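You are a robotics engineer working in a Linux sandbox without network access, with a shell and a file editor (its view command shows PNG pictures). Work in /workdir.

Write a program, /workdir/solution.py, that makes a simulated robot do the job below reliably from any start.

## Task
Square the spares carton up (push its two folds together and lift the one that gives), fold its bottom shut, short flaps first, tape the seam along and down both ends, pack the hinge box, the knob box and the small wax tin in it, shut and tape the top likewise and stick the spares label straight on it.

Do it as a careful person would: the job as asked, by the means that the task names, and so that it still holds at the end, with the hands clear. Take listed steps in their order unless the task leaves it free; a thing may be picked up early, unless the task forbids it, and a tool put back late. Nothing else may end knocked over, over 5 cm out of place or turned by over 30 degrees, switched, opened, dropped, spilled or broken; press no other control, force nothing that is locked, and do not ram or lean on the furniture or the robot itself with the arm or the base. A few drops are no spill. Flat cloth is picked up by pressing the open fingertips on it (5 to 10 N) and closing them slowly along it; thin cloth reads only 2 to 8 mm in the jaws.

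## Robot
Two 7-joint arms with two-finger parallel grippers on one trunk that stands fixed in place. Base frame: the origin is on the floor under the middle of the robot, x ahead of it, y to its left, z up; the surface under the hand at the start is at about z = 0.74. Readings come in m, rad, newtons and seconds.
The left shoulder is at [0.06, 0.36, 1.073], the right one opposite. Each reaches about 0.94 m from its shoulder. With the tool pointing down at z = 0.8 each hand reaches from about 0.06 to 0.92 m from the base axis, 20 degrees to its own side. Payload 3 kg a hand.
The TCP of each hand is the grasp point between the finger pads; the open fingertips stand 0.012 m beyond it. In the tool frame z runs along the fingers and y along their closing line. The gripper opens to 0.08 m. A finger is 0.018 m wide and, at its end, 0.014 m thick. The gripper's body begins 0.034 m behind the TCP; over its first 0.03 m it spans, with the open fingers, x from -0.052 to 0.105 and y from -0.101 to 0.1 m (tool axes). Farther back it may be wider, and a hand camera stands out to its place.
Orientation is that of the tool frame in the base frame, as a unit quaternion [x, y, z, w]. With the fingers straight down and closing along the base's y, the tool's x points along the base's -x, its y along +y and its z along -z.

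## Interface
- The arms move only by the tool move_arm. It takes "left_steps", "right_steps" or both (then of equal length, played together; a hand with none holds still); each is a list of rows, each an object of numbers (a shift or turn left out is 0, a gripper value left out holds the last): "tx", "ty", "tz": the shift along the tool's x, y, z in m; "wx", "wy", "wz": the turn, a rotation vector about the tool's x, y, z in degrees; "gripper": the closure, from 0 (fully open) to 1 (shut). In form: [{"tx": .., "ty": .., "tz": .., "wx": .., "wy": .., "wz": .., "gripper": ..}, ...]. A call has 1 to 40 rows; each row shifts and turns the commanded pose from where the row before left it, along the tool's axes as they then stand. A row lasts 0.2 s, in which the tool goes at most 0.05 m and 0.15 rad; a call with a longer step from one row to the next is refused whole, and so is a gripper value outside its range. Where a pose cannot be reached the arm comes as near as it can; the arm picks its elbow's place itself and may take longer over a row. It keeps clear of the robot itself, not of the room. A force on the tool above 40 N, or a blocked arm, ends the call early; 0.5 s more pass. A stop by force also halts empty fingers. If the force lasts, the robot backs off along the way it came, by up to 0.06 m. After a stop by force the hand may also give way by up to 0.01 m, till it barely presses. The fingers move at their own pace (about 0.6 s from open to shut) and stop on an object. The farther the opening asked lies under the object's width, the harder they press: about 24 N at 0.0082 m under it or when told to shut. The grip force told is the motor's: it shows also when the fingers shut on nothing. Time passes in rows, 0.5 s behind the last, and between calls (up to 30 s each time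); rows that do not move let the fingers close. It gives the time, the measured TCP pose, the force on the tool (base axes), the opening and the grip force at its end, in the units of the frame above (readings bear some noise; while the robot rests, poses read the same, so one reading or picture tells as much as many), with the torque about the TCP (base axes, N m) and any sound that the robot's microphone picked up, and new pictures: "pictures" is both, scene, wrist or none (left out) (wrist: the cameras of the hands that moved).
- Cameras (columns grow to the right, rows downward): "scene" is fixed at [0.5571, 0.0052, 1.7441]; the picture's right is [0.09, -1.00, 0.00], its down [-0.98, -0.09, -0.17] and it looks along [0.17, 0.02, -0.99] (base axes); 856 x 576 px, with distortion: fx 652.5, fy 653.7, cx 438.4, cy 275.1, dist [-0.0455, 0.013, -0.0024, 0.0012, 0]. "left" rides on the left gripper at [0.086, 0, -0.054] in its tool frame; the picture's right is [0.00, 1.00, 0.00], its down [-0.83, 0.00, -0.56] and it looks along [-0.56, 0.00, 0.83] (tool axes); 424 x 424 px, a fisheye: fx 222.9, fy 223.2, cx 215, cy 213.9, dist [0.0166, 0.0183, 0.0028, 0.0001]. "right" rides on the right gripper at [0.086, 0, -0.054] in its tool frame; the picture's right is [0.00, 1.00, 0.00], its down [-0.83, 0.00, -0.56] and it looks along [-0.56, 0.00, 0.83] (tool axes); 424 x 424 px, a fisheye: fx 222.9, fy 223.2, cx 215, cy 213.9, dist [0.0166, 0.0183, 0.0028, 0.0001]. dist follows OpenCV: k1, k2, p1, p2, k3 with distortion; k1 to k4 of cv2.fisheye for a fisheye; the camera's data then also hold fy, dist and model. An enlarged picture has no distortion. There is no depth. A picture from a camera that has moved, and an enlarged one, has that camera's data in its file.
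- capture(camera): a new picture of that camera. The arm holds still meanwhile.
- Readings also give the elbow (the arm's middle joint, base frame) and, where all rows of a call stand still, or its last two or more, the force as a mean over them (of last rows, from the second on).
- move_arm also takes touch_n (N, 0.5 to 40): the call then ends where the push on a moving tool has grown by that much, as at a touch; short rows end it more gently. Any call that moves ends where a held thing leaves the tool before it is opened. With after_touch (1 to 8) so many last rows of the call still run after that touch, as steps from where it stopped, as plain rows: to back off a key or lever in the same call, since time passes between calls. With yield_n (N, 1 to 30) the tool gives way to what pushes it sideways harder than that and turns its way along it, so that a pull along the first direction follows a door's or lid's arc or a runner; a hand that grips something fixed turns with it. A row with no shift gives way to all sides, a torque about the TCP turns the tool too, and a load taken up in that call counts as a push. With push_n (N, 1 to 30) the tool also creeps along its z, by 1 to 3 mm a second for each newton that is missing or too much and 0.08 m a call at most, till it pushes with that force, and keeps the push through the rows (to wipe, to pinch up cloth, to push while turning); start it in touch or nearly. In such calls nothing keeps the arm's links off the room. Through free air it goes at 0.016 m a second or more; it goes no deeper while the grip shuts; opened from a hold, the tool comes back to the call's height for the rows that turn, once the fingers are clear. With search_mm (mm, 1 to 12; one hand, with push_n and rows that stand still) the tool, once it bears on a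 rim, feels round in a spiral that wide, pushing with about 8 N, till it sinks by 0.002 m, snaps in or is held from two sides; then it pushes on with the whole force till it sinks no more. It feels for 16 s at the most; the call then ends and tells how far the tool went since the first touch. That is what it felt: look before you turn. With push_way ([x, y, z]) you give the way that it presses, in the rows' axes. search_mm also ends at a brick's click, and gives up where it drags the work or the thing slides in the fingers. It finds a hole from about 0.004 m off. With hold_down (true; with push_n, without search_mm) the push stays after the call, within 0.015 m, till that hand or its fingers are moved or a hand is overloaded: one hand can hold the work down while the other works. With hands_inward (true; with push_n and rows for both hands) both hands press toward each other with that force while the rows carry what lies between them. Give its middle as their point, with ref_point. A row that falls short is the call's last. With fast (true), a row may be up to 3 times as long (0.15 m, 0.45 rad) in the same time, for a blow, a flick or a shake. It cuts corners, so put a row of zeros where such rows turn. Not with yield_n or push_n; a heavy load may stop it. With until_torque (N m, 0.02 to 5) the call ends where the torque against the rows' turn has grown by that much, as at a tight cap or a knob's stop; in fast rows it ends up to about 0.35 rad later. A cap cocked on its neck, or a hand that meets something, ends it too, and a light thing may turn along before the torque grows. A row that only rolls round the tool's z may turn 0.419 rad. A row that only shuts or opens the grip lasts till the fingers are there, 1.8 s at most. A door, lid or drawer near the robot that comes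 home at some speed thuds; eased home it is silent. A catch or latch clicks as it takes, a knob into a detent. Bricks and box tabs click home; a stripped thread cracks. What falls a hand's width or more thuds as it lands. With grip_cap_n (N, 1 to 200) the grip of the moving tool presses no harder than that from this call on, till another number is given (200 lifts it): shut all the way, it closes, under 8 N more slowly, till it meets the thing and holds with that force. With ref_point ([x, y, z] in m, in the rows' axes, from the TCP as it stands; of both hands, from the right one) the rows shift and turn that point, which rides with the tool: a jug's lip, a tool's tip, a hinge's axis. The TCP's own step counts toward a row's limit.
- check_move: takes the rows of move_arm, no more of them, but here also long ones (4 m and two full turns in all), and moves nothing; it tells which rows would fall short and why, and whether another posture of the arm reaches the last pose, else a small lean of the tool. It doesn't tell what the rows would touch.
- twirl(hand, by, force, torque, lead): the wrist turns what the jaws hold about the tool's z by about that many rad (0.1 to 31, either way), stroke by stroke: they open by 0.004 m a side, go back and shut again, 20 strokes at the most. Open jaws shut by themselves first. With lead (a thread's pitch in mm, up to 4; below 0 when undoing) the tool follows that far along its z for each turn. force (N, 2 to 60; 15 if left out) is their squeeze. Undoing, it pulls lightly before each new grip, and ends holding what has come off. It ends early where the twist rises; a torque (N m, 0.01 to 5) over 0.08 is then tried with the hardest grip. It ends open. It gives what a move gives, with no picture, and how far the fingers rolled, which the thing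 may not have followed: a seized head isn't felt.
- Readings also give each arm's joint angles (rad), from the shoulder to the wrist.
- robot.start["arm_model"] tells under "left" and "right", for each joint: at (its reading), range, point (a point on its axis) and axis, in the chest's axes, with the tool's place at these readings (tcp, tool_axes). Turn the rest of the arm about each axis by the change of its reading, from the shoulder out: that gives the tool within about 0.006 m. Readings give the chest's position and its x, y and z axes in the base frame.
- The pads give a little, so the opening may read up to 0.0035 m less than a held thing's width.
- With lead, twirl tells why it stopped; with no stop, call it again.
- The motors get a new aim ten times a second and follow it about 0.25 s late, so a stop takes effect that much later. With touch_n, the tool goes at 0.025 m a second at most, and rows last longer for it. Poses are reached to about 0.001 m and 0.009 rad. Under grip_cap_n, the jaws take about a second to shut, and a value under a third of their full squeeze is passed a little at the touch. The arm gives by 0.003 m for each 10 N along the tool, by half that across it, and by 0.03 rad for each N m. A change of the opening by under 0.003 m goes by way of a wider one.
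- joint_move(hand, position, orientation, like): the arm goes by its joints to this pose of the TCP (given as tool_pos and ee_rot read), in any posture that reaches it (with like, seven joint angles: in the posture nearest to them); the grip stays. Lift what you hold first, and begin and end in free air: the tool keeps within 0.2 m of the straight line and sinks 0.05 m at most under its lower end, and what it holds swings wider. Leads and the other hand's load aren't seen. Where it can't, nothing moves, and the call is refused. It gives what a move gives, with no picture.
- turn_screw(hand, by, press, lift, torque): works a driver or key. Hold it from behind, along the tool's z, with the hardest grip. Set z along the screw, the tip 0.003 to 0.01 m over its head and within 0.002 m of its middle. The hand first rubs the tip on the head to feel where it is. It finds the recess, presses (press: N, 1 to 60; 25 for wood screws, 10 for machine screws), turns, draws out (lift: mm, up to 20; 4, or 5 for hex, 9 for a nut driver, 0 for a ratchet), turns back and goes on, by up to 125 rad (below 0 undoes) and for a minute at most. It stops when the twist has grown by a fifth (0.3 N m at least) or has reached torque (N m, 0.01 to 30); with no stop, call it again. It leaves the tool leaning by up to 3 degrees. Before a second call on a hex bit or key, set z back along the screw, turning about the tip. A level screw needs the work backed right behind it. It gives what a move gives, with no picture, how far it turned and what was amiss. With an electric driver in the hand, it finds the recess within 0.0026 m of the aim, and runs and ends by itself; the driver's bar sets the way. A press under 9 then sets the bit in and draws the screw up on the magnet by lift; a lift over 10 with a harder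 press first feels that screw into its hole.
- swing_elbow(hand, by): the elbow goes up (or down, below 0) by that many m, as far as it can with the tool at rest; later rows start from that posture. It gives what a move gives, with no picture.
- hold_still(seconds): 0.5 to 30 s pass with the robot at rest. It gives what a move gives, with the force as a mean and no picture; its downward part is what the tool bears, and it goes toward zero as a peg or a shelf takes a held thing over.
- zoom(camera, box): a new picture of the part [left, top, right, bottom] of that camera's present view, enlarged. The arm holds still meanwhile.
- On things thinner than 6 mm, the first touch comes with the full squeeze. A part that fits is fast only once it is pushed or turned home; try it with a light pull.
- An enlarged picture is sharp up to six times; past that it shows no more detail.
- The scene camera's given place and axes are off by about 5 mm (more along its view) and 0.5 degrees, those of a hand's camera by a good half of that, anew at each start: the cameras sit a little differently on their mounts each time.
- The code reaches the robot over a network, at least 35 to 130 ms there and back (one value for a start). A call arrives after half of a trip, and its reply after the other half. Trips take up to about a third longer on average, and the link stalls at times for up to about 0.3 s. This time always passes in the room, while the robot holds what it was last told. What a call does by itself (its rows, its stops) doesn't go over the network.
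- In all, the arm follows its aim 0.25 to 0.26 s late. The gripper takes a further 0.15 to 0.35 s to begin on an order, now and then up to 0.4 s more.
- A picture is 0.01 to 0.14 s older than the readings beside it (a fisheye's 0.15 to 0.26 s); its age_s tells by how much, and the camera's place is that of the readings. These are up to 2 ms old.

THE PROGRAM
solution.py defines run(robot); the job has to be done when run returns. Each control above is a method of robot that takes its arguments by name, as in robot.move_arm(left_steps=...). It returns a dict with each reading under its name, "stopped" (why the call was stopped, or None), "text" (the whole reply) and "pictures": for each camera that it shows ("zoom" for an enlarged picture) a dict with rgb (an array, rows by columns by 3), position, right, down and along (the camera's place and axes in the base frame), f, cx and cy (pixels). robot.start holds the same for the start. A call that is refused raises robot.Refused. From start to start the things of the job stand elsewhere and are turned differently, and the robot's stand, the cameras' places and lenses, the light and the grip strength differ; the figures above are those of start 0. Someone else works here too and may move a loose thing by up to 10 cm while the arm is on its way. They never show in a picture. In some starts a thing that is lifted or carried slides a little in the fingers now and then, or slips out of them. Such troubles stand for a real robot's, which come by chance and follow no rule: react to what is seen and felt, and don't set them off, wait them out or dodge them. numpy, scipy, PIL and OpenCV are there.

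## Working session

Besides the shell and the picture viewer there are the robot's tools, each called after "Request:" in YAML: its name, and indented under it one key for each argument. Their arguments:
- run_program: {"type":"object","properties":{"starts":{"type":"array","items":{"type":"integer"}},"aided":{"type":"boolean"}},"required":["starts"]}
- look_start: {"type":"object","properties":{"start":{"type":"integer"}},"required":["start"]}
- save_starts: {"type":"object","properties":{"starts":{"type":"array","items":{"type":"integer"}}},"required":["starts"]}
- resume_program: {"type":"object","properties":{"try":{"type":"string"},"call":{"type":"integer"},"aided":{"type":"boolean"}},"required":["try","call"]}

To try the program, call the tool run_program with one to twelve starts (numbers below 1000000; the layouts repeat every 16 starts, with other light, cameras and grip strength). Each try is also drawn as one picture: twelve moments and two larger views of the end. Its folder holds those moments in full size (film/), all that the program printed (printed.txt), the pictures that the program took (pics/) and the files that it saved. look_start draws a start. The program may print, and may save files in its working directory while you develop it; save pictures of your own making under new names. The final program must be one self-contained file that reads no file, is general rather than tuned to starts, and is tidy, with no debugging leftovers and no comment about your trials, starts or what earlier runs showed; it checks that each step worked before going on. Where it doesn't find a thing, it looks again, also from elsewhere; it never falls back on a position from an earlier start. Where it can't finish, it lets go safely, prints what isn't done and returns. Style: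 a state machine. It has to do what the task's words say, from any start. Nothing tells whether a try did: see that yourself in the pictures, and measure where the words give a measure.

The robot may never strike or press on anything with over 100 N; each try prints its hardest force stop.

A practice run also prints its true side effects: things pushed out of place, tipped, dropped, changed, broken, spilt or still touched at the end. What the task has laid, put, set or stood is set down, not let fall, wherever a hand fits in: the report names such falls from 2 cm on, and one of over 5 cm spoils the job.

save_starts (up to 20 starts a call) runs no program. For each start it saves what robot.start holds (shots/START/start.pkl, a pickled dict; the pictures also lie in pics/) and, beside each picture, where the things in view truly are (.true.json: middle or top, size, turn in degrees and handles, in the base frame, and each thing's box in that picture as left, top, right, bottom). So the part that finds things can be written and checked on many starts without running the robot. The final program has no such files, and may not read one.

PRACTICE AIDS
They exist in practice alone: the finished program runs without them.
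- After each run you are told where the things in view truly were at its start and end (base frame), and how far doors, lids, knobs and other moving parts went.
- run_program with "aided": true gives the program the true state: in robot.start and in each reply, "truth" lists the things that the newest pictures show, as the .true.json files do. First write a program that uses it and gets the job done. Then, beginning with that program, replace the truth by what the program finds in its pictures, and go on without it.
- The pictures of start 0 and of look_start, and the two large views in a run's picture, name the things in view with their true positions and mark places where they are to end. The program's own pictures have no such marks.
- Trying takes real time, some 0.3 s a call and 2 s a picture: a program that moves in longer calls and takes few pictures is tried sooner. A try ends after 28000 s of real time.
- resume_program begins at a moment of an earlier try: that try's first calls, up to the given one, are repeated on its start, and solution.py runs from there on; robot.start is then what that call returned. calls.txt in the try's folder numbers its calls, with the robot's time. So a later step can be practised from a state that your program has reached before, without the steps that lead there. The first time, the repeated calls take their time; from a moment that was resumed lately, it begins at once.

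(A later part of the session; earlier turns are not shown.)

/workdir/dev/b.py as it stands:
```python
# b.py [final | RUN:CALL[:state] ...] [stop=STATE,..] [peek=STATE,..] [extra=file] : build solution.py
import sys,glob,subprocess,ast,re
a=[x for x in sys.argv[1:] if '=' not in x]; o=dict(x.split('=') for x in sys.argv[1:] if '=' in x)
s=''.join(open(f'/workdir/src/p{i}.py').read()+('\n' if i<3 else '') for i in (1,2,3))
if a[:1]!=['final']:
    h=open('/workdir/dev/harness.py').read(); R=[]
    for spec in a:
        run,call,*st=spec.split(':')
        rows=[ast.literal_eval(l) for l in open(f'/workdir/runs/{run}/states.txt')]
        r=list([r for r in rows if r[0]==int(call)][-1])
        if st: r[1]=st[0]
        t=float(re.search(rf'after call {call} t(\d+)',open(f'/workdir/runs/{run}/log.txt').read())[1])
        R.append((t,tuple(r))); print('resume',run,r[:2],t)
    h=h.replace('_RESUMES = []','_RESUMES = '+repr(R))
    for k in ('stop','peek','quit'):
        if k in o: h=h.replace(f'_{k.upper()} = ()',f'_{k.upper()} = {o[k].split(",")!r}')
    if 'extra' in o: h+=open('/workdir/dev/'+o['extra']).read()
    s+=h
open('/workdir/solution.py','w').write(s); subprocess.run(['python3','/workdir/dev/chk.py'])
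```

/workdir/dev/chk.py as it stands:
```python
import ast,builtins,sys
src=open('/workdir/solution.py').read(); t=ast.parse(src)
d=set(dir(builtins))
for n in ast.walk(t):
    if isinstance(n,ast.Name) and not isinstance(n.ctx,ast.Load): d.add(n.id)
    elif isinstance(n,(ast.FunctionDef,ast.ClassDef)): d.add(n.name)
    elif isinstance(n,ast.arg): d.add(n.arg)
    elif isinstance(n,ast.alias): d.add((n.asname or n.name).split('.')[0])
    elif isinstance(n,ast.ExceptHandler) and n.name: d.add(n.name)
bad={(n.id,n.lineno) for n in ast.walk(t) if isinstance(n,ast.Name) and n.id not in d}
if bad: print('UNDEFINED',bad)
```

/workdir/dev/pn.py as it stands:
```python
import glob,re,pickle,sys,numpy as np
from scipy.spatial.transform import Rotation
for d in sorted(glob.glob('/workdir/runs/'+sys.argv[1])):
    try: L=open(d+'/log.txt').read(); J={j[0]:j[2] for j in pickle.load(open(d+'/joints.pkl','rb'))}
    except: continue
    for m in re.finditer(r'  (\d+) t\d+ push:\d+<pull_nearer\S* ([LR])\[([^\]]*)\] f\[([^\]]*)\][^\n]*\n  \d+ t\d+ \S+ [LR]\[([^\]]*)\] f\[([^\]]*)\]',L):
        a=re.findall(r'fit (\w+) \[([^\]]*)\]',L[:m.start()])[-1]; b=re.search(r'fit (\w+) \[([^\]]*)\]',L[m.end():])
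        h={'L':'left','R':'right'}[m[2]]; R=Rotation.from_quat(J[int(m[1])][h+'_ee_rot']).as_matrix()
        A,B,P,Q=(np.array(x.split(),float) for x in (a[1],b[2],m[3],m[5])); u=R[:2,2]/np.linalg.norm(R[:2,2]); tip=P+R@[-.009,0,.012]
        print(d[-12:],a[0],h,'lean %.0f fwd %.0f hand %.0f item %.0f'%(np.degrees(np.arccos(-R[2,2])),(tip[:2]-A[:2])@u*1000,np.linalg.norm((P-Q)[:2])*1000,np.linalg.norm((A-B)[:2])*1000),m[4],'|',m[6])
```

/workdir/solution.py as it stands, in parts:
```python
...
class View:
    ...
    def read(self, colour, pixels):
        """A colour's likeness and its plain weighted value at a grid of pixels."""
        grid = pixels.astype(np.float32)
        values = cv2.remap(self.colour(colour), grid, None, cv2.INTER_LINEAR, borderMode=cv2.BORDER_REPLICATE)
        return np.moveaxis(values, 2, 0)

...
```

Request:
run_program:
  starts: [301,304,309,296,281]
  aided: true

```text
start 301: the program ran to its end; ended at 211 s after 95 calls; force stops 0; side effects: none; picture: runs/060_start301/film.png
truly, at the start (base frame, m): spares carton middle [0.715, 0.018, 0.742], turned -80.0 degrees; hinge box middle [0.905, 0.263, 0.755], turned 88.0 degrees; spares carton inside top [0.671, 0.01, 0.823], turned -80.0 degrees; knob box middle [0.677, 0.206, 0.758], turned 35.0 degrees; small wax tin middle [0.604, 0.35, 0.757], turned -154.0 degrees; spares label middle [0.812, -0.402, 0.815], turned -99.0 degrees; spares carton back bottom flap middle [0.654, -0.155, 0.751], turned to 0.0 degrees (shut 90.0, open 0.0); spares carton right bottom flap middle [0.663, -0.184, 0.745], turned to -0.0 degrees (shut 90.0, open 0.0); spares carton front bottom flap middle [0.625, 0.002, 0.742], turned to 0.0 degrees (shut 90.0,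 open 0.0); spares carton left bottom flap middle [0.623, 0.032, 0.748], turned to 0.0 degrees (shut 90.0, open 0.0); spares carton back wall middle [0.743, -0.139, 0.751], turned to 178.0 degrees (shut 90.0, open 0.0); spares carton right wall middle [0.749, -0.169, 0.745], turned to 2.0 degrees (shut 90.0, open 0.0); spares carton left wall middle [0.709, 0.048, 0.748], turned to 2.0 degrees (shut 90.0, open 0.0); spares carton back top flap middle [0.833, -0.122, 0.751], turned to 0.0 degrees (shut 90.0, open 0.0); spares carton right top flap middle [0.835, -0.153, 0.745], turned to -0.0 degrees (shut 90.0, open 0.0); red tape gun middle [0.663, -0.483, 0.769], turned 89.0 degrees
truly, at the end (base frame, m): spares carton middle [0.638, -0.132, 0.871], turned 0.0 degrees; hinge box middle [0.822, 0.358, 0.755], turned 95.0 degrees; spares carton inside top [0.638, -0.05, 0.916], turned 0.0 degrees; knob box middle [0.721, 0.256, 0.758], turned 40.0 degrees; small wax tin middle [0.604, 0.35, 0.757], turned -154.0 degrees; spares label middle [0.812, -0.402, 0.815], turned -99.0 degrees; spares carton front bottom flap middle [0.638, -0.132, 0.963], turned to -0.2 degrees (shut 90.0, open 0.0); spares carton back bottom flap middle [0.646, 0.039, 0.962], turned to -9.6 degrees (shut 90.0, open 0.0); spares carton left bottom flap middle [0.567, -0.051, 0.935], turned to 65.5 degrees (shut 90.0, open 0.0); spares carton back wall middle [0.646, 0.032, 0.871], turned to 92.7 degrees (shut 90.0, open 0.0); spares carton right bottom flap middle [0.717, -0.049, 0.936], turned to 64.4 degrees (shut 90.0, open 0.0); spares carton left wall middle [0.53, -0.05, 0.871], turned to 87.3 degrees (shut 90.0, open 0.0); spares carton right wall middle [0.754, -0.05, 0.871],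 turned to 87.3 degrees (shut 90.0, open 0.0); spares carton front top flap middle [0.638, -0.131, 0.78], turned to 1.2 degrees (shut 90.0, open 0.0); spares carton back top flap middle [0.646, 0.031, 0.78], turned to 0.5 degrees (shut 90.0, open 0.0); spares carton left top flap middle [0.529, -0.049, 0.784], turned to -1.3 degrees (shut 90.0, open 0.0)
truly, parts that move: spares carton back bottom flap turns from 90 (shut) to 0 (open) degrees: 0 at the start, -32.5 to 0 on the way, -9.6 at the end; spares carton right bottom flap turns from 90 (shut) to 0 (open) degrees: -0 at the start, -0 to 125.4 on the way, 64.4 at the end; spares carton front bottom flap turns from 90 (shut) to 0 (open) degrees: 0 at the start, -1.5 to 0.1 on the way, -0.2 at the end; spares carton left bottom flap turns from 90 (shut) to 0 (open) degrees: 0 at the start, 0 to 127 on the way, 65.5 at the end; spares carton back wall turns from 90 (shut) to 0 (open) degrees: 178 at the start, 45 to 178 on the way, 92.7 at the end; spares carton right wall turns from 90 (shut) to 0 (open) degrees: 2 at the start, 2 to 135 on the way, 87.3 at the end; spares carton left wall turns from 90 (shut) to 0 (open) degrees: 2 at the start, 2 to 135 on the way, 87.3 at the end; spares carton back top flap turns from 90 (shut) to 0 (open) degrees: 0 at the start, -0.2 to 0.9 on the way, 0.5 at the end
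Not done: fold the bottom shut, tape the bottom, pack the carton, fold the top shut, tape the top, stick the label on.

start 304: the program ran to its end; ended at 221 s after 100 calls; force stops 0; side effects: none; picture: runs/060_start304/film.png
truly, at the start (base frame, m): hinge box middle [0.613, 0.335, 0.755], turned 121.0 degrees; spares carton inside top [0.677, 0.153, 0.823], turned -107.0 degrees; knob box middle [0.754, 0.341, 0.758], turned 162.0 degrees; small wax tin middle [0.837, -0.102, 0.757], turned 72.0 degrees; spares label middle [0.828, -0.288, 0.815], turned -80.0 degrees; red tape gun middle [0.639, -0.333, 0.769], turned 92.0 degrees; spares carton back wall middle [0.674, -0.013, 0.751], turned to 178.0 degrees (shut 90.0, open 0.0); spares carton right bottom flap middle [0.582, -0.016, 0.745], turned to -0.0 degrees (shut 90.0, open 0.0); spares carton back bottom flap middle [0.586, 0.014, 0.751], turned to 0.0 degrees (shut 90.0, open 0.0); spares carton left bottom flap middle [0.645, 0.195, 0.748], turned to 0.0 degrees (shut 90.0, open 0.0); spares carton back top flap middle [0.761, -0.039, 0.751], turned to 0.0 degrees (shut 90.0, open 0.0); spares carton front bottom flap middle [0.632, 0.167, 0.742], turned to 0.0 degrees (shut 90.0, open 0.0); label feeder middle [0.854, -0.284, 0.777], turned -80.0 degrees; spares carton left wall middle [0.728, 0.169, 0.748], turned to 2.0 degrees (shut 90.0, open 0.0); spares carton front top flap middle [0.807, 0.114, 0.742], turned to 0.0 degrees (shut 90.0, open 0.0); spares carton left top flap middle [0.812, 0.144, 0.748], turned to 0.0 degrees (shut 90.0, open 0.0)
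truly, at the end (base frame, m): spares carton middle [0.636, -0.038, 0.871], turned 0.0 degrees; hinge box middle [0.619, 0.4, 0.755], turned 128.0 degrees; spares carton inside top [0.636, 0.044, 0.916], turned 0.0 degrees; knob box middle [0.769, 0.4, 0.758], turned 167.0 degrees; small wax tin middle [0.695, 0.525, 0.757], turned 114.0 degrees; spares label middle [0.828, -0.288, 0.815], turned -80.0 degrees; spares carton front bottom flap middle [0.636, -0.038, 0.963], turned to -0.3 degrees (shut 90.0, open 0.0); spares carton back bottom flap middle [0.644, 0.126, 0.963], turned to -1.4 degrees (shut 90.0, open 0.0); spares carton left bottom flap middle [0.565, 0.042, 0.935], turned to 65.8 degrees (shut 90.0, open 0.0); spares carton back wall middle [0.644, 0.125, 0.871], turned to 92.8 degrees (shut 90.0, open 0.0); spares carton right bottom flap middle [0.715, 0.045, 0.935], turned to 65.9 degrees (shut 90.0, open 0.0); spares carton left wall middle [0.528, 0.044, 0.871], turned to 87.2 degrees (shut 90.0, open 0.0); spares carton right wall middle [0.752, 0.044, 0.871], turned to 87.2 degrees (shut 90.0, open 0.0); spares carton front top flap middle [0.636, -0.037, 0.78], turned to 1.2 degrees (shut 90.0, open 0.0); spares carton back top flap middle [0.644, 0.125, 0.78], turned to 0.4 degrees (shut 90.0, open 0.0); spares carton left top flap middle [0.527, 0.044, 0.784], turned to -1.4 degrees (shut 90.0, open 0.0)
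truly, parts that move: spares carton back wall turns from 90 (shut) to 0 (open) degrees: 178 at the start, 45 to 178 on the way, 92.8 at the end; spares carton right bottom flap turns from 90 (shut) to 0 (open) degrees: -0 at the start, -0 to 127.3 on the way, 65.9 at the end; spares carton back bottom flap turns from 90 (shut) to 0 (open) degrees: 0 at the start, -13.8 to 0.2 on the way, -1.4 at the end; spares carton left bottom flap turns from 90 (shut) to 0 (open) degrees: 0 at the start, 0 to 127.2 on the way, 65.8 at the end; spares carton back top flap turns from 90 (shut) to 0 (open) degrees: 0 at the start, 0 to 0.4 on the way, 0.4 at the end; spares carton front bottom flap turns from 90 (shut) to 0 (open) degrees: 0 at the start, -1.5 to 0.1 on the way, -0.3 at the end; spares carton left wall turns from 90 (shut) to 0 (open) degrees: 2 at the start, 2 to 135 on the way, 87.2 at the end; spares carton front top flap turns from 90 (shut) to 0 (open) degrees: 0 at the start, 0 to 2.8 on the way, 1.2 at the end
Not done: fold the bottom shut, tape the bottom, pack the carton, fold the top shut, tape the top, stick the label on.

start 309: the program ran to its end; ended at 292 s after 131 calls; force stops 0; side effects: none; picture: runs/060_start309/film.png
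truly, at the start (base frame, m): hinge box middle [0.897, 0.145, 0.755], turned -113.0 degrees; spares carton inside top [0.647, 0.089, 0.823], turned -83.0 degrees; knob box middle [0.699, 0.306, 0.758], turned 179.0 degrees; small wax tin middle [0.914, 0.37, 0.757], turned 154.0 degrees; spares label middle [0.84, -0.263, 0.815], turned -113.0 degrees; spares carton back bottom flap middle [0.62, -0.076, 0.751], turned to 0.0 degrees (shut 90.0, open 0.0); spares carton back wall middle [0.711, -0.064, 0.751], turned to 178.0 degrees (shut 90.0, open 0.0); red tape gun middle [0.65, -0.374, 0.769], turned 78.0 degrees; spares carton left bottom flap middle [0.601, 0.113, 0.748], turned to 0.0 degrees (shut 90.0, open 0.0); spares carton front bottom flap middle [0.6, 0.083, 0.742], turned to 0.0 degrees (shut 90.0, open 0.0); spares carton back top flap middle [0.802, -0.053, 0.751], turned to 0.0 degrees (shut 90.0, open 0.0); spares carton left wall middle [0.687, 0.124, 0.748], turned to 2.0 degrees (shut 90.0, open 0.0); label feeder middle [0.864, -0.273, 0.777], turned -113.0 degrees; spares carton left top flap middle [0.774, 0.135, 0.748], turned to 0.0 degrees (shut 90.0, open 0.0)
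truly, at the end (base frame, m): spares carton middle [0.636, -0.082, 0.871], turned 0.0 degrees; hinge box middle [0.797, 0.354, 0.755], turned -98.0 degrees; spares carton inside top [0.636, 0.0, 0.916], turned 0.0 degrees; knob box middle [0.646, 0.329, 0.758], turned -177.0 degrees; small wax tin middle [0.796, 0.504, 0.757], turned 164.0 degrees; spares label middle [0.84, -0.263, 0.815], turned -113.0 degrees; spares carton front bottom flap middle [0.636, -0.082, 0.963], turned to 0.1 degrees (shut 90.0, open 0.0); spares carton back bottom flap middle [0.643, 0.083, 0.963], turned to -2.1 degrees (shut 90.0, open 0.0); spares carton left bottom flap middle [0.565, -0.002, 0.935], turned to 66.1 degrees (shut 90.0, open 0.0); spares carton back wall middle [0.643, 0.082, 0.871], turned to 92.6 degrees (shut 90.0, open 0.0); spares carton right bottom flap middle [0.715, 0.002, 0.935], turned to 64.9 degrees (shut 90.0, open 0.0); spares carton left wall middle [0.528, 0.0, 0.871], turned to 87.4 degrees (shut 90.0, open 0.0); spares carton right wall middle [0.752, 0.0, 0.871], turned to 87.4 degrees (shut 90.0, open 0.0); spares carton front top flap middle [0.636, -0.082, 0.78], turned to 0.5 degrees (shut 90.0, open 0.0); spares carton back top flap middle [0.643, 0.081, 0.78], turned to 0.6 degrees (shut 90.0, open 0.0); spares carton left top flap middle [0.527, 0.0, 0.784], turned to -1.4 degrees (shut 90.0, open 0.0)
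truly, parts that move: spares carton back bottom flap turns from 90 (shut) to 0 (open) degrees: 0 at the start, -14.6 to 0 on the way, -2.1 at the end; spares carton back wall turns from 90 (shut) to 0 (open) degrees: 178 at the start, 45 to 178 on the way, 92.6 at the end; spares carton left bottom flap turns from 90 (shut) to 0 (open) degrees: 0 at the start, 0 to 127.1 on the way, 66.1 at the end; spares carton front bottom flap turns from 90 (shut) to 0 (open) degrees: 0 at the start, -1.5 to 0.1 on the way, 0.1 at the end; spares carton back top flap turns from 90 (shut) to 0 (open) degrees: 0 at the start, 0 to 0.6 on the way, 0.6 at the end; spares carton left wall turns from 90 (shut) to 0 (open) degrees: 2 at the start, 2 to 135 on the way, 87.4 at the end; spares carton left top flap turns from 90 (shut) to 0 (open) degrees: 0 at the start, -1.4 to 0 on the way, -1.4 at the end; spares carton front top flap turns from 90 (shut) to 0 (open) degrees: 0 at the start, 0 to 3 on the way, 0.5 at the end
clear_space: the arm stopped in row 7 (left hand): the held thing left the tool; the commanded pose is now the measured one
clear_space: the fingers came down on something by the knob box
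Not done: fold the bottom shut, tape the bottom, pack the carton, fold the top shut, tape the top, stick the label on.

start 296: the program ran to its end; ended at 171 s after 75 calls; force stops 0; side effects: none; picture: runs/060_start296/film.png
truly, at the start (base frame, m): spares carton middle [0.732, -0.072, 0.742], turned -94.0 degrees; hinge box middle [0.777, 0.135, 0.755], turned 109.0 degrees; spares carton inside top [0.688, -0.069, 0.823], turned -94.0 degrees; knob box middle [0.681, 0.134, 0.758], turned 74.0 degrees; small wax tin middle [0.581, 0.279, 0.757], turned 45.0 degrees; spares label middle [0.874, -0.389, 0.815], turned -94.0 degrees; spares carton back bottom flap middle [0.629, -0.225, 0.751], turned to 0.0 degrees (shut 90.0, open 0.0); spares carton back wall middle [0.72, -0.231, 0.751], turned to 178.0 degrees (shut 90.0, open 0.0); spares carton left bottom flap middle [0.647, -0.035, 0.748], turned to 0.0 degrees (shut 90.0, open 0.0); spares carton left wall middle [0.734, -0.042, 0.748], turned to 2.0 degrees (shut 90.0, open 0.0); spares carton front bottom flap middle [0.641, -0.065, 0.742], turned to 0.0 degrees (shut 90.0, open 0.0); spares carton back top flap middle [0.812, -0.238, 0.751], turned to 0.0 degrees (shut 90.0, open 0.0); red tape gun middle [0.707, -0.57, 0.769], turned 98.0 degrees; spares carton left top flap middle [0.822, -0.048, 0.748], turned to 0.0 degrees (shut 90.0, open 0.0); spares carton front top flap middle [0.823, -0.079, 0.742], turned to 0.0 degrees (shut 90.0, open 0.0)
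truly, at the end (base frame, m): spares carton middle [0.636, -0.132, 0.871], turned 0.0 degrees; hinge box middle [0.82, 0.378, 0.755], turned 128.0 degrees; spares carton inside top [0.636, -0.051, 0.916], turned 0.0 degrees; knob box middle [0.718, 0.279, 0.758], turned 87.0 degrees; small wax tin middle [0.581, 0.279, 0.757], turned 45.0 degrees; spares label middle [0.874, -0.389, 0.815], turned -94.0 degrees; spares carton front bottom flap middle [0.636, -0.133, 0.963], turned to -0.3 degrees (shut 90.0, open 0.0); spares carton back bottom flap middle [0.643, 0.033, 0.963], turned to -2.0 degrees (shut 90.0, open 0.0); spares carton left bottom flap middle [0.564, -0.052, 0.935], turned to 64.9 degrees (shut 90.0, open 0.0); spares carton back wall middle [0.643, 0.031, 0.871], turned to 92.8 degrees (shut 90.0, open 0.0); spares carton right bottom flap middle [0.714, -0.049, 0.935], turned to 65.7 degrees (shut 90.0, open 0.0); spares carton left wall middle [0.528, -0.05, 0.871], turned to 87.2 degrees (shut 90.0, open 0.0); spares carton right wall middle [0.751, -0.051, 0.871], turned to 87.2 degrees (shut 90.0, open 0.0); spares carton front top flap middle [0.636, -0.132, 0.78], turned to 0.8 degrees (shut 90.0, open 0.0); spares carton back top flap middle [0.643, 0.031, 0.78], turned to 0.5 degrees (shut 90.0, open 0.0); spares carton left top flap middle [0.527, -0.05, 0.784], turned to -1.3 degrees (shut 90.0, open 0.0)
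truly, parts that move: spares carton back bottom flap turns from 90 (shut) to 0 (open) degrees: 0 at the start, -14.1 to 0 on the way, -2 at the end; spares carton back wall turns from 90 (shut) to 0 (open) degrees: 178 at the start, 45 to 178 on the way, 92.8 at the end; spares carton left bottom flap turns from 90 (shut) to 0 (open) degrees: 0 at the start, 0 to 125.7 on the way, 64.9 at the end; spares carton left wall turns from 90 (shut) to 0 (open) degrees: 2 at the start, 2 to 135 on the way, 87.2 at the end; spares carton front bottom flap turns from 90 (shut) to 0 (open) degrees: 0 at the start, -1.5 to 0.3 on the way, -0.3 at the end; spares carton back top flap turns from 90 (shut) to 0 (open) degrees: 0 at the start, 0 to 0.5 on the way, 0.5 at the end; spares carton left top flap turns from 90 (shut) to 0 (open) degrees: 0 at the start, -1.4 to 0 on the way, -1.3 at the end; spares carton front top flap turns from 90 (shut) to 0 (open) degrees: 0 at the start, 0 to 2.9 on the way, 0.8 at the end
Not done: fold the bottom shut, tape the bottom, pack the carton, fold the top shut, tape the top, stick the label on.

start 281: the program ran to its end; ended at 249 s after 108 calls; force stops 0; side effects: none; picture: runs/060_start281/film.png
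truly, at the start (base frame, m): spares carton middle [0.7, 0.1, 0.742], turned -90.0 degrees; hinge box middle [0.903, 0.249, 0.755], turned -41.0 degrees; spares carton inside top [0.655, 0.1, 0.823], turned -90.0 degrees; knob box middle [0.549, 0.271, 0.758], turned -90.0 degrees; small wax tin middle [0.906, 0.088, 0.757], turned 51.0 degrees; spares label middle [0.815, -0.3, 0.815], turned -90.0 degrees; spares carton back bottom flap middle [0.609, -0.06, 0.751], turned to 0.0 degrees (shut 90.0, open 0.0); spares carton left bottom flap middle [0.613, 0.13, 0.748], turned to 0.0 degrees (shut 90.0, open 0.0); spares carton front bottom flap middle [0.609, 0.1, 0.742], turned to 0.0 degrees (shut 90.0, open 0.0); spares carton back wall middle [0.7, -0.06, 0.751], turned to 178.0 degrees (shut 90.0, open 0.0); red tape gun middle [0.635, -0.366, 0.769], turned 82.0 degrees; spares carton left wall middle [0.7, 0.13, 0.748], turned to 2.0 degrees (shut 90.0, open 0.0); spares carton back top flap middle [0.791, -0.06, 0.751], turned to 0.0 degrees (shut 90.0, open 0.0); label feeder middle [0.841, -0.3, 0.777], turned -90.0 degrees; spares carton left top flap middle [0.787, 0.13, 0.748], turned to 0.0 degrees (shut 90.0, open 0.0); spares carton front top flap middle [0.791, 0.1, 0.742], turned to 0.0 degrees (shut 90.0, open 0.0)
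truly, at the end (base frame, m): spares carton middle [0.64, -0.081, 0.871], turned 0.0 degrees; hinge box middle [0.819, 0.355, 0.755], turned -34.0 degrees; spares carton inside top [0.639, 0.001, 0.916], turned 0.0 degrees; knob box middle [0.571, 0.355, 0.758], turned -80.0 degrees; small wax tin middle [0.671, 0.379, 0.757], turned 71.0 degrees; spares label middle [0.815, -0.3, 0.815], turned -90.0 degrees; spares carton back bottom flap middle [0.646, 0.088, 0.963], turned to -6.4 degrees (shut 90.0, open 0.0); spares carton front bottom flap middle [0.64, -0.081, 0.963], turned to -0.2 degrees (shut 90.0, open 0.0); spares carton left bottom flap middle [0.569, -0.001, 0.933], turned to 68.4 degrees (shut 90.0, open 0.0); spares carton back wall middle [0.646, 0.083, 0.871], turned to 92.7 degrees (shut 90.0, open 0.0); spares carton right bottom flap middle [0.718, 0.003, 0.935], turned to 65.6 degrees (shut 90.0, open 0.0); spares carton left wall middle [0.531, 0.001, 0.871], turned to 87.3 degrees (shut 90.0, open 0.0); spares carton right wall middle [0.755, 0.002, 0.871], turned to 87.3 degrees (shut 90.0, open 0.0); spares carton back top flap middle [0.646, 0.083, 0.78], turned to 0.5 degrees (shut 90.0, open 0.0); spares carton front top flap middle [0.64, -0.08, 0.78], turned to 0.4 degrees (shut 90.0, open 0.0); spares carton left top flap middle [0.53, 0.001, 0.784], turned to -1.3 degrees (shut 90.0, open 0.0)
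truly, parts that move: spares carton back bottom flap turns from 90 (shut) to 0 (open) degrees: 0 at the start, -18.2 to 0 on the way, -6.4 at the end; spares carton left bottom flap turns from 90 (shut) to 0 (open) degrees: 0 at the start, 0 to 125.6 on the way, 68.4 at the end; spares carton front bottom flap turns from 90 (shut) to 0 (open) degrees: 0 at the start, -1.5 to 0.1 on the way, -0.2 at the end; spares carton back wall turns from 90 (shut) to 0 (open) degrees: 178 at the start, 45 to 178 on the way, 92.7 at the end; spares carton left wall turns from 90 (shut) to 0 (open) degrees: 2 at the start, 2 to 135 on the way, 87.3 at the end; spares carton back top flap turns from 90 (shut) to 0 (open) degrees: 0 at the start, -0.7 to 0.5 on the way, 0.5 at the end; spares carton left top flap turns from 90 (shut) to 0 (open) degrees: 0 at the start, -1.4 to 0 on the way, -1.3 at the end; spares carton front top flap turns from 90 (shut) to 0 (open) degrees: 0 at the start, 0 to 3.1 on the way, 0.4 at the end
Not done: fold the bottom shut, tape the bottom, pack the carton, fold the top shut, tape the top, stick the label on.
```

```bash
cd /workdir; python3 dev/pn.py '060_*'; for r in 301 304 296 309; do echo $r; sed -n '/STATE stand_up/,/STATE turn_lengthwise/p' runs/060_start$r/log.txt | grep "grip\|fit\|STATE" | cut -c1-170; grep -A6 "STATE turn_lengthwise" runs/060_start$r/log.txt | grep grip | cut -c1-150; done; python3 dev/lg.py 060_start309 6 40 | cut -c1-200 | grep -v "stand_by\|lift_elbow\|fit red\|fit card\|fit green\|fit yellow\|shaded\|table_views\|sees_tube"
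```

```text
060_start281 green left lean 30 fwd 7 hand 28 item 33 -4.9  1.2 12.3 |  0.8 -0.2 11.1
060_start281 yellow left lean 45 fwd 0 hand 43 item 49 -2.9  1.5 11.9 |  2.9 -3.4  9.9
060_start301 green left lean 30 fwd 7 hand 42 item 49 -2.7  0.7 11.4 |  4.4 -1.3 11.5
060_start309 green left lean 30 fwd -1 hand 58 item 60 -5.5  0.6 10.9 |  3.  -1.9 10.6
301
STATE stand_up after call 63 t138 lying
  68 t148 grip:239<_g:1772<stand_up:1141 R[ 0.542 -0.121  0.883] f[-1.  -0.3  0. ] w2.9 g44
  70 t153 grip:239<_g:1772<stand_up:1147 R[ 0.709 -0.092  0.983] f[0.9 0.1 0.2] w40.1
    fit shaded card [   0.687   -0.024 -100.04    58.752   -2.468   -7.958    1.752   -2.987] score 0.77 from [  0.65  -0.04 -92.  ]
    fit shaded card [   0.687   -0.024 -100.04    58.828   -2.473   -7.846    1.724   -3.062] score 0.77 from [   0.687   -0.024 -100.04 ]
STATE turn_crosswise after call 73 t161 inverted
  77 t169 grip:239<_g:1772<swivel:1196 R[0.625 0.03  0.986] f[ 0.4 -0.2 -0.5] w2.9 g44
  79 t172 grip:239<_g:1772<swivel:1200 R[ 0.571 -0.009  0.987] f[-0.1  0.1  0. ] w40.2
    fit shaded card [  0.645  -0.039 -90.002  63.92   -2.506 -13.49    1.76   -2.276] score 0.75 from [  0.64  -0.05 -90.  ]
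    fit shaded card [  0.645  -0.039 -90.002  63.96   -2.513 -13.376   1.749  -2.315] score 0.75 from [   0.687   -0.024 -100.04 ]
    fit shaded card [  0.645  -0.039 -90.02   63.808  -2.508 -13.627   1.797  -2.276] score 0.76 from [  0.645  -0.039 -90.002]
    fit shaded card [  0.645  -0.039 -90.02   63.808  -2.508 -13.627   1.797  -2.276] score 0.76 from [  0.645  -0.039 -90.002]
STATE fold_short_flaps after call 81 t175 inverted
    fit shaded card [  0.648  -0.039 -90.457  87.991  -2.404 -10.91   67.278  66.907] score 0.75 from [  0.645  -0.039 -90.02 ]
    fit shaded card [  0.648  -0.038 -90.29   87.676  -2.485 -11.011  21.899  14.736] score 0.70 from [  0.645  -0.039 -90.02 ]
    fit shaded card [  0.648  -0.039 -90.457  87.986  -2.404 -10.907  67.286  66.907] score 0.75 from [  0.648  -0.039 -90.457]
    fit shaded card [  0.648  -0.038 -90.296  87.679  -2.486 -11.003  21.913  14.739] score 0.70 from [  0.648  -0.039 -90.457]
STATE turn_lengthwise after call 86 t191 inverted
  90 t199 grip:239<_g:1772<swivel:1196 R[ 0.566 -0.035  0.986] f[-0.2  0.7  0. ] w3.3 g44
  92 t204 grip:239<_g:1772<swivel:1200 R[ 0.637 -0.131  0.987] f[0.1 0.2 0.2] w40.0
304
STATE stand_up after call 76 t163 lying
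  80 t172 grip:239<_g:1772<stand_up:1141 R[0.545 0.021 0.883] f[ 0.3 -0.4  1.4] w11.0 g21
  82 t177 grip:239<_g:1772<stand_up:1147 R[0.707 0.051 0.983] f[ 0.8  0.7 -0.2] w40.2
    fit shaded card [  0.631   0.085 -89.508  63.257  -2.447  -3.49    0.687  -2.372] score 0.82 from [  0.65    0.104 -92.   ]
    fit shaded card [  0.631   0.085 -89.517  63.257  -2.437  -3.543   0.666  -2.357] score 0.83 from [  0.631   0.085 -89.508]
STATE turn_crosswise after call 85 t183 inverted
STATE fold_short_flaps after call 85 t183 inverted
    fit shaded card [  0.633   0.085 -90.669  88.01   -2.396  -2.727  67.193  66.817] score 0.77 from [  0.631   0.085 -89.517]
    fit shaded card [  0.633   0.085 -90.471  87.88   -2.506  -2.798  20.581   9.287] score 0.70 from [  0.631   0.085 -89.517]
    fit shaded card [  0.633   0.085 -90.67   87.983  -2.395  -2.74   67.197  66.836] score 0.76 from [  0.633   0.085 -90.669]
    fit shaded card [  0.633   0.085 -90.439  87.796  -2.516  -2.843   0.717   9.754] score 0.62 from [  0.633   0.085 -90.669]
STATE turn_lengthwise after call 90 t199 inverted
  95 t208 grip:239<_g:1772<swivel:1196 R[0.552 0.087 0.986] f[-0.9 -0.2 -0.3] w3.1 g40
296
STATE stand_up after call 52 t112 lying
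  56 t122 grip:239<_g:1772<stand_up:1141 R[ 0.546 -0.121  0.88 ] f[-0.1 -0.9  0.7] w10.2 g21
  58 t126 grip:239<_g:1772<stand_up:1147 R[ 0.708 -0.091  0.981] f[ 0.   0.  -0.1] w40.0
    fit shaded card [  0.632  -0.061 -89.302  63.426  -2.507  -2.447   1.378  -4.473] score 0.82 from [  0.65  -0.04 -92.  ]
    fit shaded card [  0.632  -0.061 -89.324  63.402  -2.496  -2.463   1.401  -4.157] score 0.82 from [  0.632  -0.061 -89.302]
STATE turn_crosswise after call 61 t135 inverted
STATE fold_short_flaps after call 61 t135 inverted
    fit shaded card [  0.634  -0.059 -89.542  86.791  -2.441  -4.094  67.213  66.793] score 0.88 from [  0.632  -0.061 -89.302]
    fit shaded card [  0.634  -0.058 -89.716  86.029  -2.482  -4.514  13.287 -20.72 ] score 0.65 from [  0.632  -0.061 -89.302]
    fit shaded card [  0.634  -0.059 -89.542  86.781  -2.434  -4.09   67.196  66.803] score 0.88 from [  0.634  -0.059 -89.542]
    fit shaded card [  0.634  -0.058 -89.72   86.008  -2.48   -4.535  13.568 -20.898] score 0.65 from [  0.634  -0.059 -89.542]
STATE turn_lengthwise after call 67 t152 inverted
  71 t160 grip:239<_g:1772<swivel:1196 R[ 0.552 -0.056  0.986] f[-0.1  0.1  0.4] w2.9 g45
  73 t165 grip:239<_g:1772<swivel:1200 R[ 0.635 -0.13   0.988] f[0.6 0.7 0.4] w39.9
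309
STATE stand_up after call 109 t234 lying
  113 t244 grip:239<_g:1772<stand_up:1141 R[ 0.548 -0.022  0.884] f[ 0.5 -0.3  0.5] w10.6 g22
  115 t249 grip:239<_g:1772<stand_up:1147 R[0.708 0.007 0.983] f[-0.1  0.  -0.2] w39.9
    fit shaded card [  0.632   0.043 -89.129  62.567  -2.46   -3.814   0.577  -1.108] score 0.86 from [  0.65    0.059 -92.   ]
    fit shaded card [  0.632   0.043 -89.124  62.523  -2.458  -3.864   0.578  -1.221] score 0.85 from [  0.632   0.043 -89.129]
STATE turn_crosswise after call 118 t257 inverted
STATE fold_short_flaps after call 118 t257 inverted
    fit shaded card [  0.634   0.044 -89.611  87.5    -2.406  -2.695  67.243  66.861] score 0.78 from [  0.632   0.043 -89.129]
    fit shaded card [  0.634   0.045 -89.41   87.466  -2.497  -2.86   13.684  16.401] score 0.69 from [  0.632   0.043 -89.129]
    fit shaded card [  0.634   0.044 -89.619  87.503  -2.407  -2.684  67.247  66.861] score 0.78 from [  0.634   0.044 -89.611]
    fit shaded card [  0.634   0.045 -89.385  87.558  -2.501  -2.805  13.615  16.545] score 0.68 from [  0.634   0.044 -89.611]
STATE turn_lengthwise after call 123 t273 inverted
  127 t280 grip:239<_g:1772<swivel:1196 R[0.553 0.047 0.987] f[-0.3  1.  -0.7] w3.0 g40
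  129 t286 grip:239<_g:1772<swivel:1200 R[ 0.637 -0.082  0.987] f[-0.5 -0.3 -0.2] w40.0
STATE clear_space after call 6 t14
8 t20 views<close_in:837<pick_up:906 L[.696 .303 .891] f[0. .6 1.] w79.9
fit blue [.698 .306 -1.524 .74] score 1.00 from [.696 .304 -1.19]
10 t23 pick_up:908<logged:1735 L[.698 .305 .822] f[.7 -.1 -.2] w74.1
11 t25 pick_up:909<logged:1735 L[.699 .307 .772] f[0. .2 -.2] w74.1
12 t27 grip<_g:1772<pick_up:911 L[.699 .307 .772] f[.2 -.1 .7] w51.5 g39
13 t29 pick_up:916<logged:1735 L[.699 .307 .83] f[-.5 .2 .5] w.0 STOP row 7 (left hand): the held thing left the tool; the commanded pose is now the measured o
SETBACK clear_space: Setback('the arm stopped in row 7 (left hand): the held thing left the tool; the commanded pose is now the measured one')
14 t30 let_go:776 R[.548 -.281 1.1] f[-.2 .7 .2] w79.9
15 t34 let_go:776 L[.7 .307 1.07] f[-.5 .5 -.4] w.0
STATE take_stock after call 15 t34
fit blue [.7 .306 -1.914 .74] score .94 from [.698 .306 -1.524]
STATE clear_space after call 25 t50
27 t56 views<close_in:837<pick_up:906 L[.7 .306 .891] f[-.1 -.4 .6] w79.9
fit blue [.699 .307 -1.614 .74] score 1.00 from [.7 .306 -1.914]
29 t59 pick_up:908<logged:1735 L[.7 .307 .822] f[.1 -.9 .3] w74.4
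30 t61 pick_up:909<logged:1735 L[.7 .306 .788] f[0. -1.4 .5] w74.4 TOUCH 5 (
SETBACK clear_space: Setback('the fingers came down on something by the knob box')
31 t62 let_go:776 R[.55 -.28 1.099] f[0. .2 -.4] w79.9
32 t66 let_go:776 L[.7 .306 1.069] f[-.9 .5 .7] w74.4
STATE take_stock after call 32 t66
fit blue [.649 .287 -.866 .74] score .97 from [.648 .286 0.]
STATE clear_space after call 40 t80
```

```bash
cd /workdir && python3 dev/b.py final && wc -l solution.py && python3 -c "import ast;ast.parse(open('solution.py').read())" && grep -n "open(\|log(\|truth" solution.py | head -20; ls
```

```text
1629 solution.py
291:    "white": (lambda r, g, b: (r - np.log(70)) / 0.9 - 2 * np.maximum(np.abs(r - b) - 0.3, 0), (1, 0, 0)),
292:    "white on card": (lambda r, g, b: (b - np.log(90)) / 0.8, (0, 0, 1)),
311:            likeness = np.clip(measure(*np.log(np.moveaxis(self.rgb, 2, 0) + 6)), -0.2, 1.3)
339:        return np.log(rgb[..., 0] / rgb[..., 2])
dev
pics
runs
shots
solution.py
src
start0
tab.py
```

Request:
run_program:
  starts: [312,313,314,315,316,317,318,319,320,321,322,323]

```text
start 312: the program ran to its end; ended at 843 s after 346 calls; force stops 0; side effects: none; picture: runs/061_start312/film.png
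truly, at the start (base frame, m): hinge box middle [0.777, 0.135, 0.755], turned 109.0 degrees; spares carton inside top [0.688, -0.069, 0.823], turned -94.0 degrees; knob box middle [0.681, 0.134, 0.758], turned 74.0 degrees; small wax tin middle [0.581, 0.279, 0.757], turned 45.0 degrees; spares label middle [0.874, -0.389, 0.815], turned -94.0 degrees; spares carton right bottom flap middle [0.631, -0.255, 0.745], turned to -0.0 degrees (shut 90.0, open 0.0); spares carton back bottom flap middle [0.629, -0.225, 0.751], turned to 0.0 degrees (shut 90.0, open 0.0); spares carton right wall middle [0.718, -0.262, 0.745], turned to 2.0 degrees (shut 90.0, open 0.0); spares carton back wall middle [0.72, -0.231, 0.751], turned to 178.0 degrees (shut 90.0, open 0.0); red tape gun middle [0.707, -0.57, 0.769], turned 98.0 degrees; spares carton right top flap middle [0.805, -0.268, 0.745], turned to -0.0 degrees (shut 90.0, open 0.0); spares carton back top flap middle [0.812, -0.238, 0.751], turned to 0.0 degrees (shut 90.0, open 0.0); spares carton left bottom flap middle [0.647, -0.035, 0.748], turned to 0.0 degrees (shut 90.0, open 0.0); label feeder middle [0.9, -0.391, 0.777], turned -94.0 degrees; spares carton front bottom flap middle [0.641, -0.065, 0.742], turned to 0.0 degrees (shut 90.0, open 0.0); spares carton left wall middle [0.734, -0.042, 0.748], turned to 2.0 degrees (shut 90.0, open 0.0)
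truly, at the end (base frame, m): spares carton middle [0.642, -0.131, 0.792], turned 180.0 degrees; spares label middle [0.637, -0.09, 0.845], turned -91.0 degrees; spares carton back top flap middle [0.636, -0.008, 0.843], turned to 90.0 degrees (shut 90.0, open 0.0); red tape gun middle [0.705, -0.569, 0.769], turned 100.0 degrees; spares carton front top flap middle [0.642, -0.09, 0.843], turned to 90.2 degrees (shut 90.0, open 0.0); spares carton back wall middle [0.636, 0.033, 0.792], turned to 92.4 degrees (shut 90.0, open 0.0); spares carton right top flap middle [0.568, -0.048, 0.839], turned to 89.9 degrees (shut 90.0, open 0.0)
truly, parts that move: spares carton right bottom flap turns from 90 (shut) to 0 (open) degrees: -0 at the start, -0 to 126.8 on the way, 89.7 at the end; spares carton back bottom flap turns from 90 (shut) to 0 (open) degrees: 0 at the start, -61.8 to 90.3 on the way, 90 at the end; spares carton right wall turns from 90 (shut) to 0 (open) degrees: 2 at the start, 2 to 135 on the way, 87.6 at the end; spares carton back wall turns from 90 (shut) to 0 (open) degrees: 178 at the start, 45 to 178 on the way, 92.4 at the end; spares carton right top flap turns from 90 (shut) to 0 (open) degrees: -0 at the start, -0 to 126.5 on the way, 89.9 at the end; spares carton back top flap turns from 90 (shut) to 0 (open) degrees: 0 at the start, -62.2 to 90.3 on the way, 90 at the end; spares carton left bottom flap turns from 90 (shut) to 0 (open) degrees: 0 at the start, 0 to 128.6 on the way, 89.7 at the end; spares carton front bottom flap turns from 90 (shut) to 0 (open) degrees: 0 at the start, -9.9 to 90.3 on the way, 90 at the end
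The carton is packed, shut and labelled.

start 313: the program ran to its end; ended at 888 s after 373 calls; force stops 0; side effects: none; picture: runs/061_start313/film.png
truly, at the start (base frame, m): spares carton middle [0.7, 0.1, 0.742], turned -90.0 degrees; hinge box middle [0.903, 0.249, 0.755], turned -41.0 degrees; spares carton inside top [0.655, 0.1, 0.823], turned -90.0 degrees; knob box middle [0.549, 0.271, 0.758], turned -90.0 degrees; small wax tin middle [0.906, 0.088, 0.757], turned 51.0 degrees; spares label middle [0.815, -0.3, 0.815], turned -90.0 degrees; spares carton right bottom flap middle [0.613, -0.09, 0.745], turned to -0.0 degrees (shut 90.0, open 0.0); spares carton back bottom flap middle [0.609, -0.06, 0.751], turned to 0.0 degrees (shut 90.0, open 0.0); red tape gun middle [0.635, -0.366, 0.769], turned 82.0 degrees; spares carton right wall middle [0.7, -0.09, 0.745], turned to 2.0 degrees (shut 90.0, open 0.0); spares carton back wall middle [0.7, -0.06, 0.751], turned to 178.0 degrees (shut 90.0, open 0.0); spares carton left bottom flap middle [0.613, 0.13, 0.748], turned to 0.0 degrees (shut 90.0, open 0.0); spares carton left wall middle [0.7, 0.13, 0.748], turned to 2.0 degrees (shut 90.0, open 0.0); spares carton front bottom flap middle [0.609, 0.1, 0.742], turned to 0.0 degrees (shut 90.0, open 0.0); spares carton right top flap middle [0.787, -0.09, 0.745], turned to -0.0 degrees (shut 90.0, open 0.0); spares carton back top flap middle [0.791, -0.06, 0.751], turned to 0.0 degrees (shut 90.0, open 0.0)
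truly, at the end (base frame, m): spares carton middle [0.643, -0.082, 0.792], turned 180.0 degrees; spares label middle [0.643, -0.043, 0.845], turned -90.0 degrees; red tape gun middle [0.635, -0.365, 0.769], turned 84.0 degrees; spares carton front top flap middle [0.643, -0.042, 0.843], turned to 90.2 degrees (shut 90.0, open 0.0); spares carton right top flap middle [0.569, 0.001, 0.839], turned to 89.9 degrees (shut 90.0, open 0.0); spares carton left top flap middle [0.711, -0.002, 0.839], turned to 89.9 degrees (shut 90.0, open 0.0); spares carton right wall middle [0.528, 0.0, 0.792], turned to 87.6 degrees (shut 90.0, open 0.0); spares carton back top flap middle [0.637, 0.041, 0.843], turned to 90.0 degrees (shut 90.0, open 0.0); spares carton back wall middle [0.637, 0.081, 0.792], turned to 92.4 degrees (shut 90.0, open 0.0); label feeder middle [0.841, -0.3, 0.777], turned -90.0 degrees
truly, parts that move: spares carton right bottom flap turns from 90 (shut) to 0 (open) degrees: -0 at the start, -0 to 126.6 on the way, 89.7 at the end; spares carton back bottom flap turns from 90 (shut) to 0 (open) degrees: 0 at the start, -62 to 90.3 on the way, 90 at the end; spares carton right wall turns from 90 (shut) to 0 (open) degrees: 2 at the start, 2 to 135 on the way, 87.6 at the end; spares carton back wall turns from 90 (shut) to 0 (open) degrees: 178 at the start, 45 to 178 on the way, 92.4 at the end; spares carton left bottom flap turns from 90 (shut) to 0 (open) degrees: 0 at the start, 0 to 127.9 on the way, 89.7 at the end; spares carton left wall turns from 90 (shut) to 0 (open) degrees: 2 at the start, 2 to 135 on the way, 87.6 at the end; spares carton front bottom flap turns from 90 (shut) to 0 (open) degrees: 0 at the start, -8.7 to 90.3 on the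 way, 90 at the end; spares carton right top flap turns from 90 (shut) to 0 (open) degrees: -0 at the start, -0 to 127.7 on the way, 89.9 at the end
The carton is packed, shut and labelled.

start 314: the program ran to its end; ended at 1234 s after 487 calls; force stops 0; side effects: none; picture: runs/061_start314/film.png
truly, at the start (base frame, m): hinge box middle [0.821, 0.309, 0.755], turned -148.0 degrees; spares carton inside top [0.701, -0.034, 0.823], turned -96.0 degrees; knob box middle [0.654, 0.216, 0.758], turned -137.0 degrees; small wax tin middle [0.759, 0.197, 0.757], turned -66.0 degrees; spares label middle [0.786, -0.421, 0.815], turned -72.0 degrees; spares carton back bottom flap middle [0.637, -0.188, 0.751], turned to 0.0 degrees (shut 90.0, open 0.0); spares carton back wall middle [0.728, -0.198, 0.751], turned to 178.0 degrees (shut 90.0, open 0.0); spares carton back top flap middle [0.819, -0.208, 0.751], turned to 0.0 degrees (shut 90.0, open 0.0); spares carton front bottom flap middle [0.655, -0.029, 0.742], turned to 0.0 degrees (shut 90.0, open 0.0); spares carton left bottom flap middle [0.662, 0.001, 0.748], turned to 0.0 degrees (shut 90.0, open 0.0); spares carton left wall middle [0.749, -0.009, 0.748], turned to 2.0 degrees (shut 90.0, open 0.0); label feeder middle [0.81, -0.413, 0.777], turned -72.0 degrees; spares carton front top flap middle [0.837, -0.049, 0.742], turned to 0.0 degrees (shut 90.0, open 0.0); red tape gun middle [0.619, -0.496, 0.769], turned 79.0 degrees; spares carton left top flap middle [0.836, -0.019, 0.748], turned to 0.0 degrees (shut 90.0, open 0.0)
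truly, at the end (base frame, m): spares carton middle [0.645, -0.132, 0.792], turned -179.0 degrees; spares label middle [0.639, -0.089, 0.845], turned -89.0 degrees; red tape gun middle [0.62, -0.473, 0.769], turned 83.0 degrees; spares carton back top flap middle [0.638, -0.009, 0.843], turned to 90.0 degrees (shut 90.0, open 0.0); spares carton front top flap middle [0.645, -0.091, 0.843], turned to 90.2 degrees (shut 90.0, open 0.0); spares carton back wall middle [0.637, 0.032, 0.792], turned to 92.2 degrees (shut 90.0, open 0.0); label feeder middle [0.81, -0.413, 0.777], turned -72.0 degrees; spares carton right top flap middle [0.57, -0.049, 0.839], turned to 89.9 degrees (shut 90.0, open 0.0)
truly, parts that move: spares carton back bottom flap turns from 90 (shut) to 0 (open) degrees: 0 at the start, -60.7 to 90.3 on the way, 90 at the end; spares carton back wall turns from 90 (shut) to 0 (open) degrees: 178 at the start, 45 to 178 on the way, 92.2 at the end; spares carton back top flap turns from 90 (shut) to 0 (open) degrees: 0 at the start, -61.9 to 90.3 on the way, 90 at the end; spares carton front bottom flap turns from 90 (shut) to 0 (open) degrees: 0 at the start, -10.1 to 90.3 on the way, 90 at the end; spares carton left bottom flap turns from 90 (shut) to 0 (open) degrees: 0 at the start, 0 to 124.3 on the way, 89.7 at the end; spares carton left wall turns from 90 (shut) to 0 (open) degrees: 2 at the start, 2 to 135 on the way, 87.8 at the end; spares carton front top flap turns from 90 (shut) to 0 (open) degrees: 0 at the start, -10.2 to 90.3 on the way, 90.2 at the end; spares carton left top flap turns from 90 (shut) to 0 (open) degrees: 0 at the start, -1 to 129.1 on the way, 89.9 at the end
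tape_near_end: the tape was not cut
tape_near_end: the tape was not cut
tape_near_end: the tape tore
The carton is packed, shut and labelled.

start 315: the program ran to its end; ended at 841 s after 363 calls; force stops 0; side effects: none; picture: runs/061_start315/film.png
truly, at the start (base frame, m): spares carton middle [0.7, 0.0, 0.742], turned -90.0 degrees; hinge box middle [0.707, 0.26, 0.755], turned 89.0 degrees; spares carton inside top [0.655, 0.0, 0.823], turned -90.0 degrees; knob box middle [0.576, 0.214, 0.758], turned -70.0 degrees; small wax tin middle [0.835, 0.223, 0.757], turned -30.0 degrees; spares label middle [0.815, -0.4, 0.815], turned -90.0 degrees; spares carton back bottom flap middle [0.609, -0.16, 0.751], turned to 0.0 degrees (shut 90.0, open 0.0); spares carton right bottom flap middle [0.613, -0.19, 0.745], turned to -0.0 degrees (shut 90.0, open 0.0); spares carton left bottom flap middle [0.613, 0.03, 0.748], turned to 0.0 degrees (shut 90.0, open 0.0); spares carton back wall middle [0.7, -0.16, 0.751], turned to 178.0 degrees (shut 90.0, open 0.0); spares carton right wall middle [0.7, -0.19, 0.745], turned to 2.0 degrees (shut 90.0, open 0.0); spares carton front bottom flap middle [0.609, 0.0, 0.742], turned to 0.0 degrees (shut 90.0, open 0.0); spares carton left wall middle [0.7, 0.03, 0.748], turned to 2.0 degrees (shut 90.0, open 0.0); red tape gun middle [0.635, -0.466, 0.769], turned 82.0 degrees; spares carton back top flap middle [0.791, -0.16, 0.751], turned to 0.0 degrees (shut 90.0, open 0.0); spares carton right top flap middle [0.787, -0.19, 0.745], turned to -0.0 degrees (shut 90.0, open 0.0)
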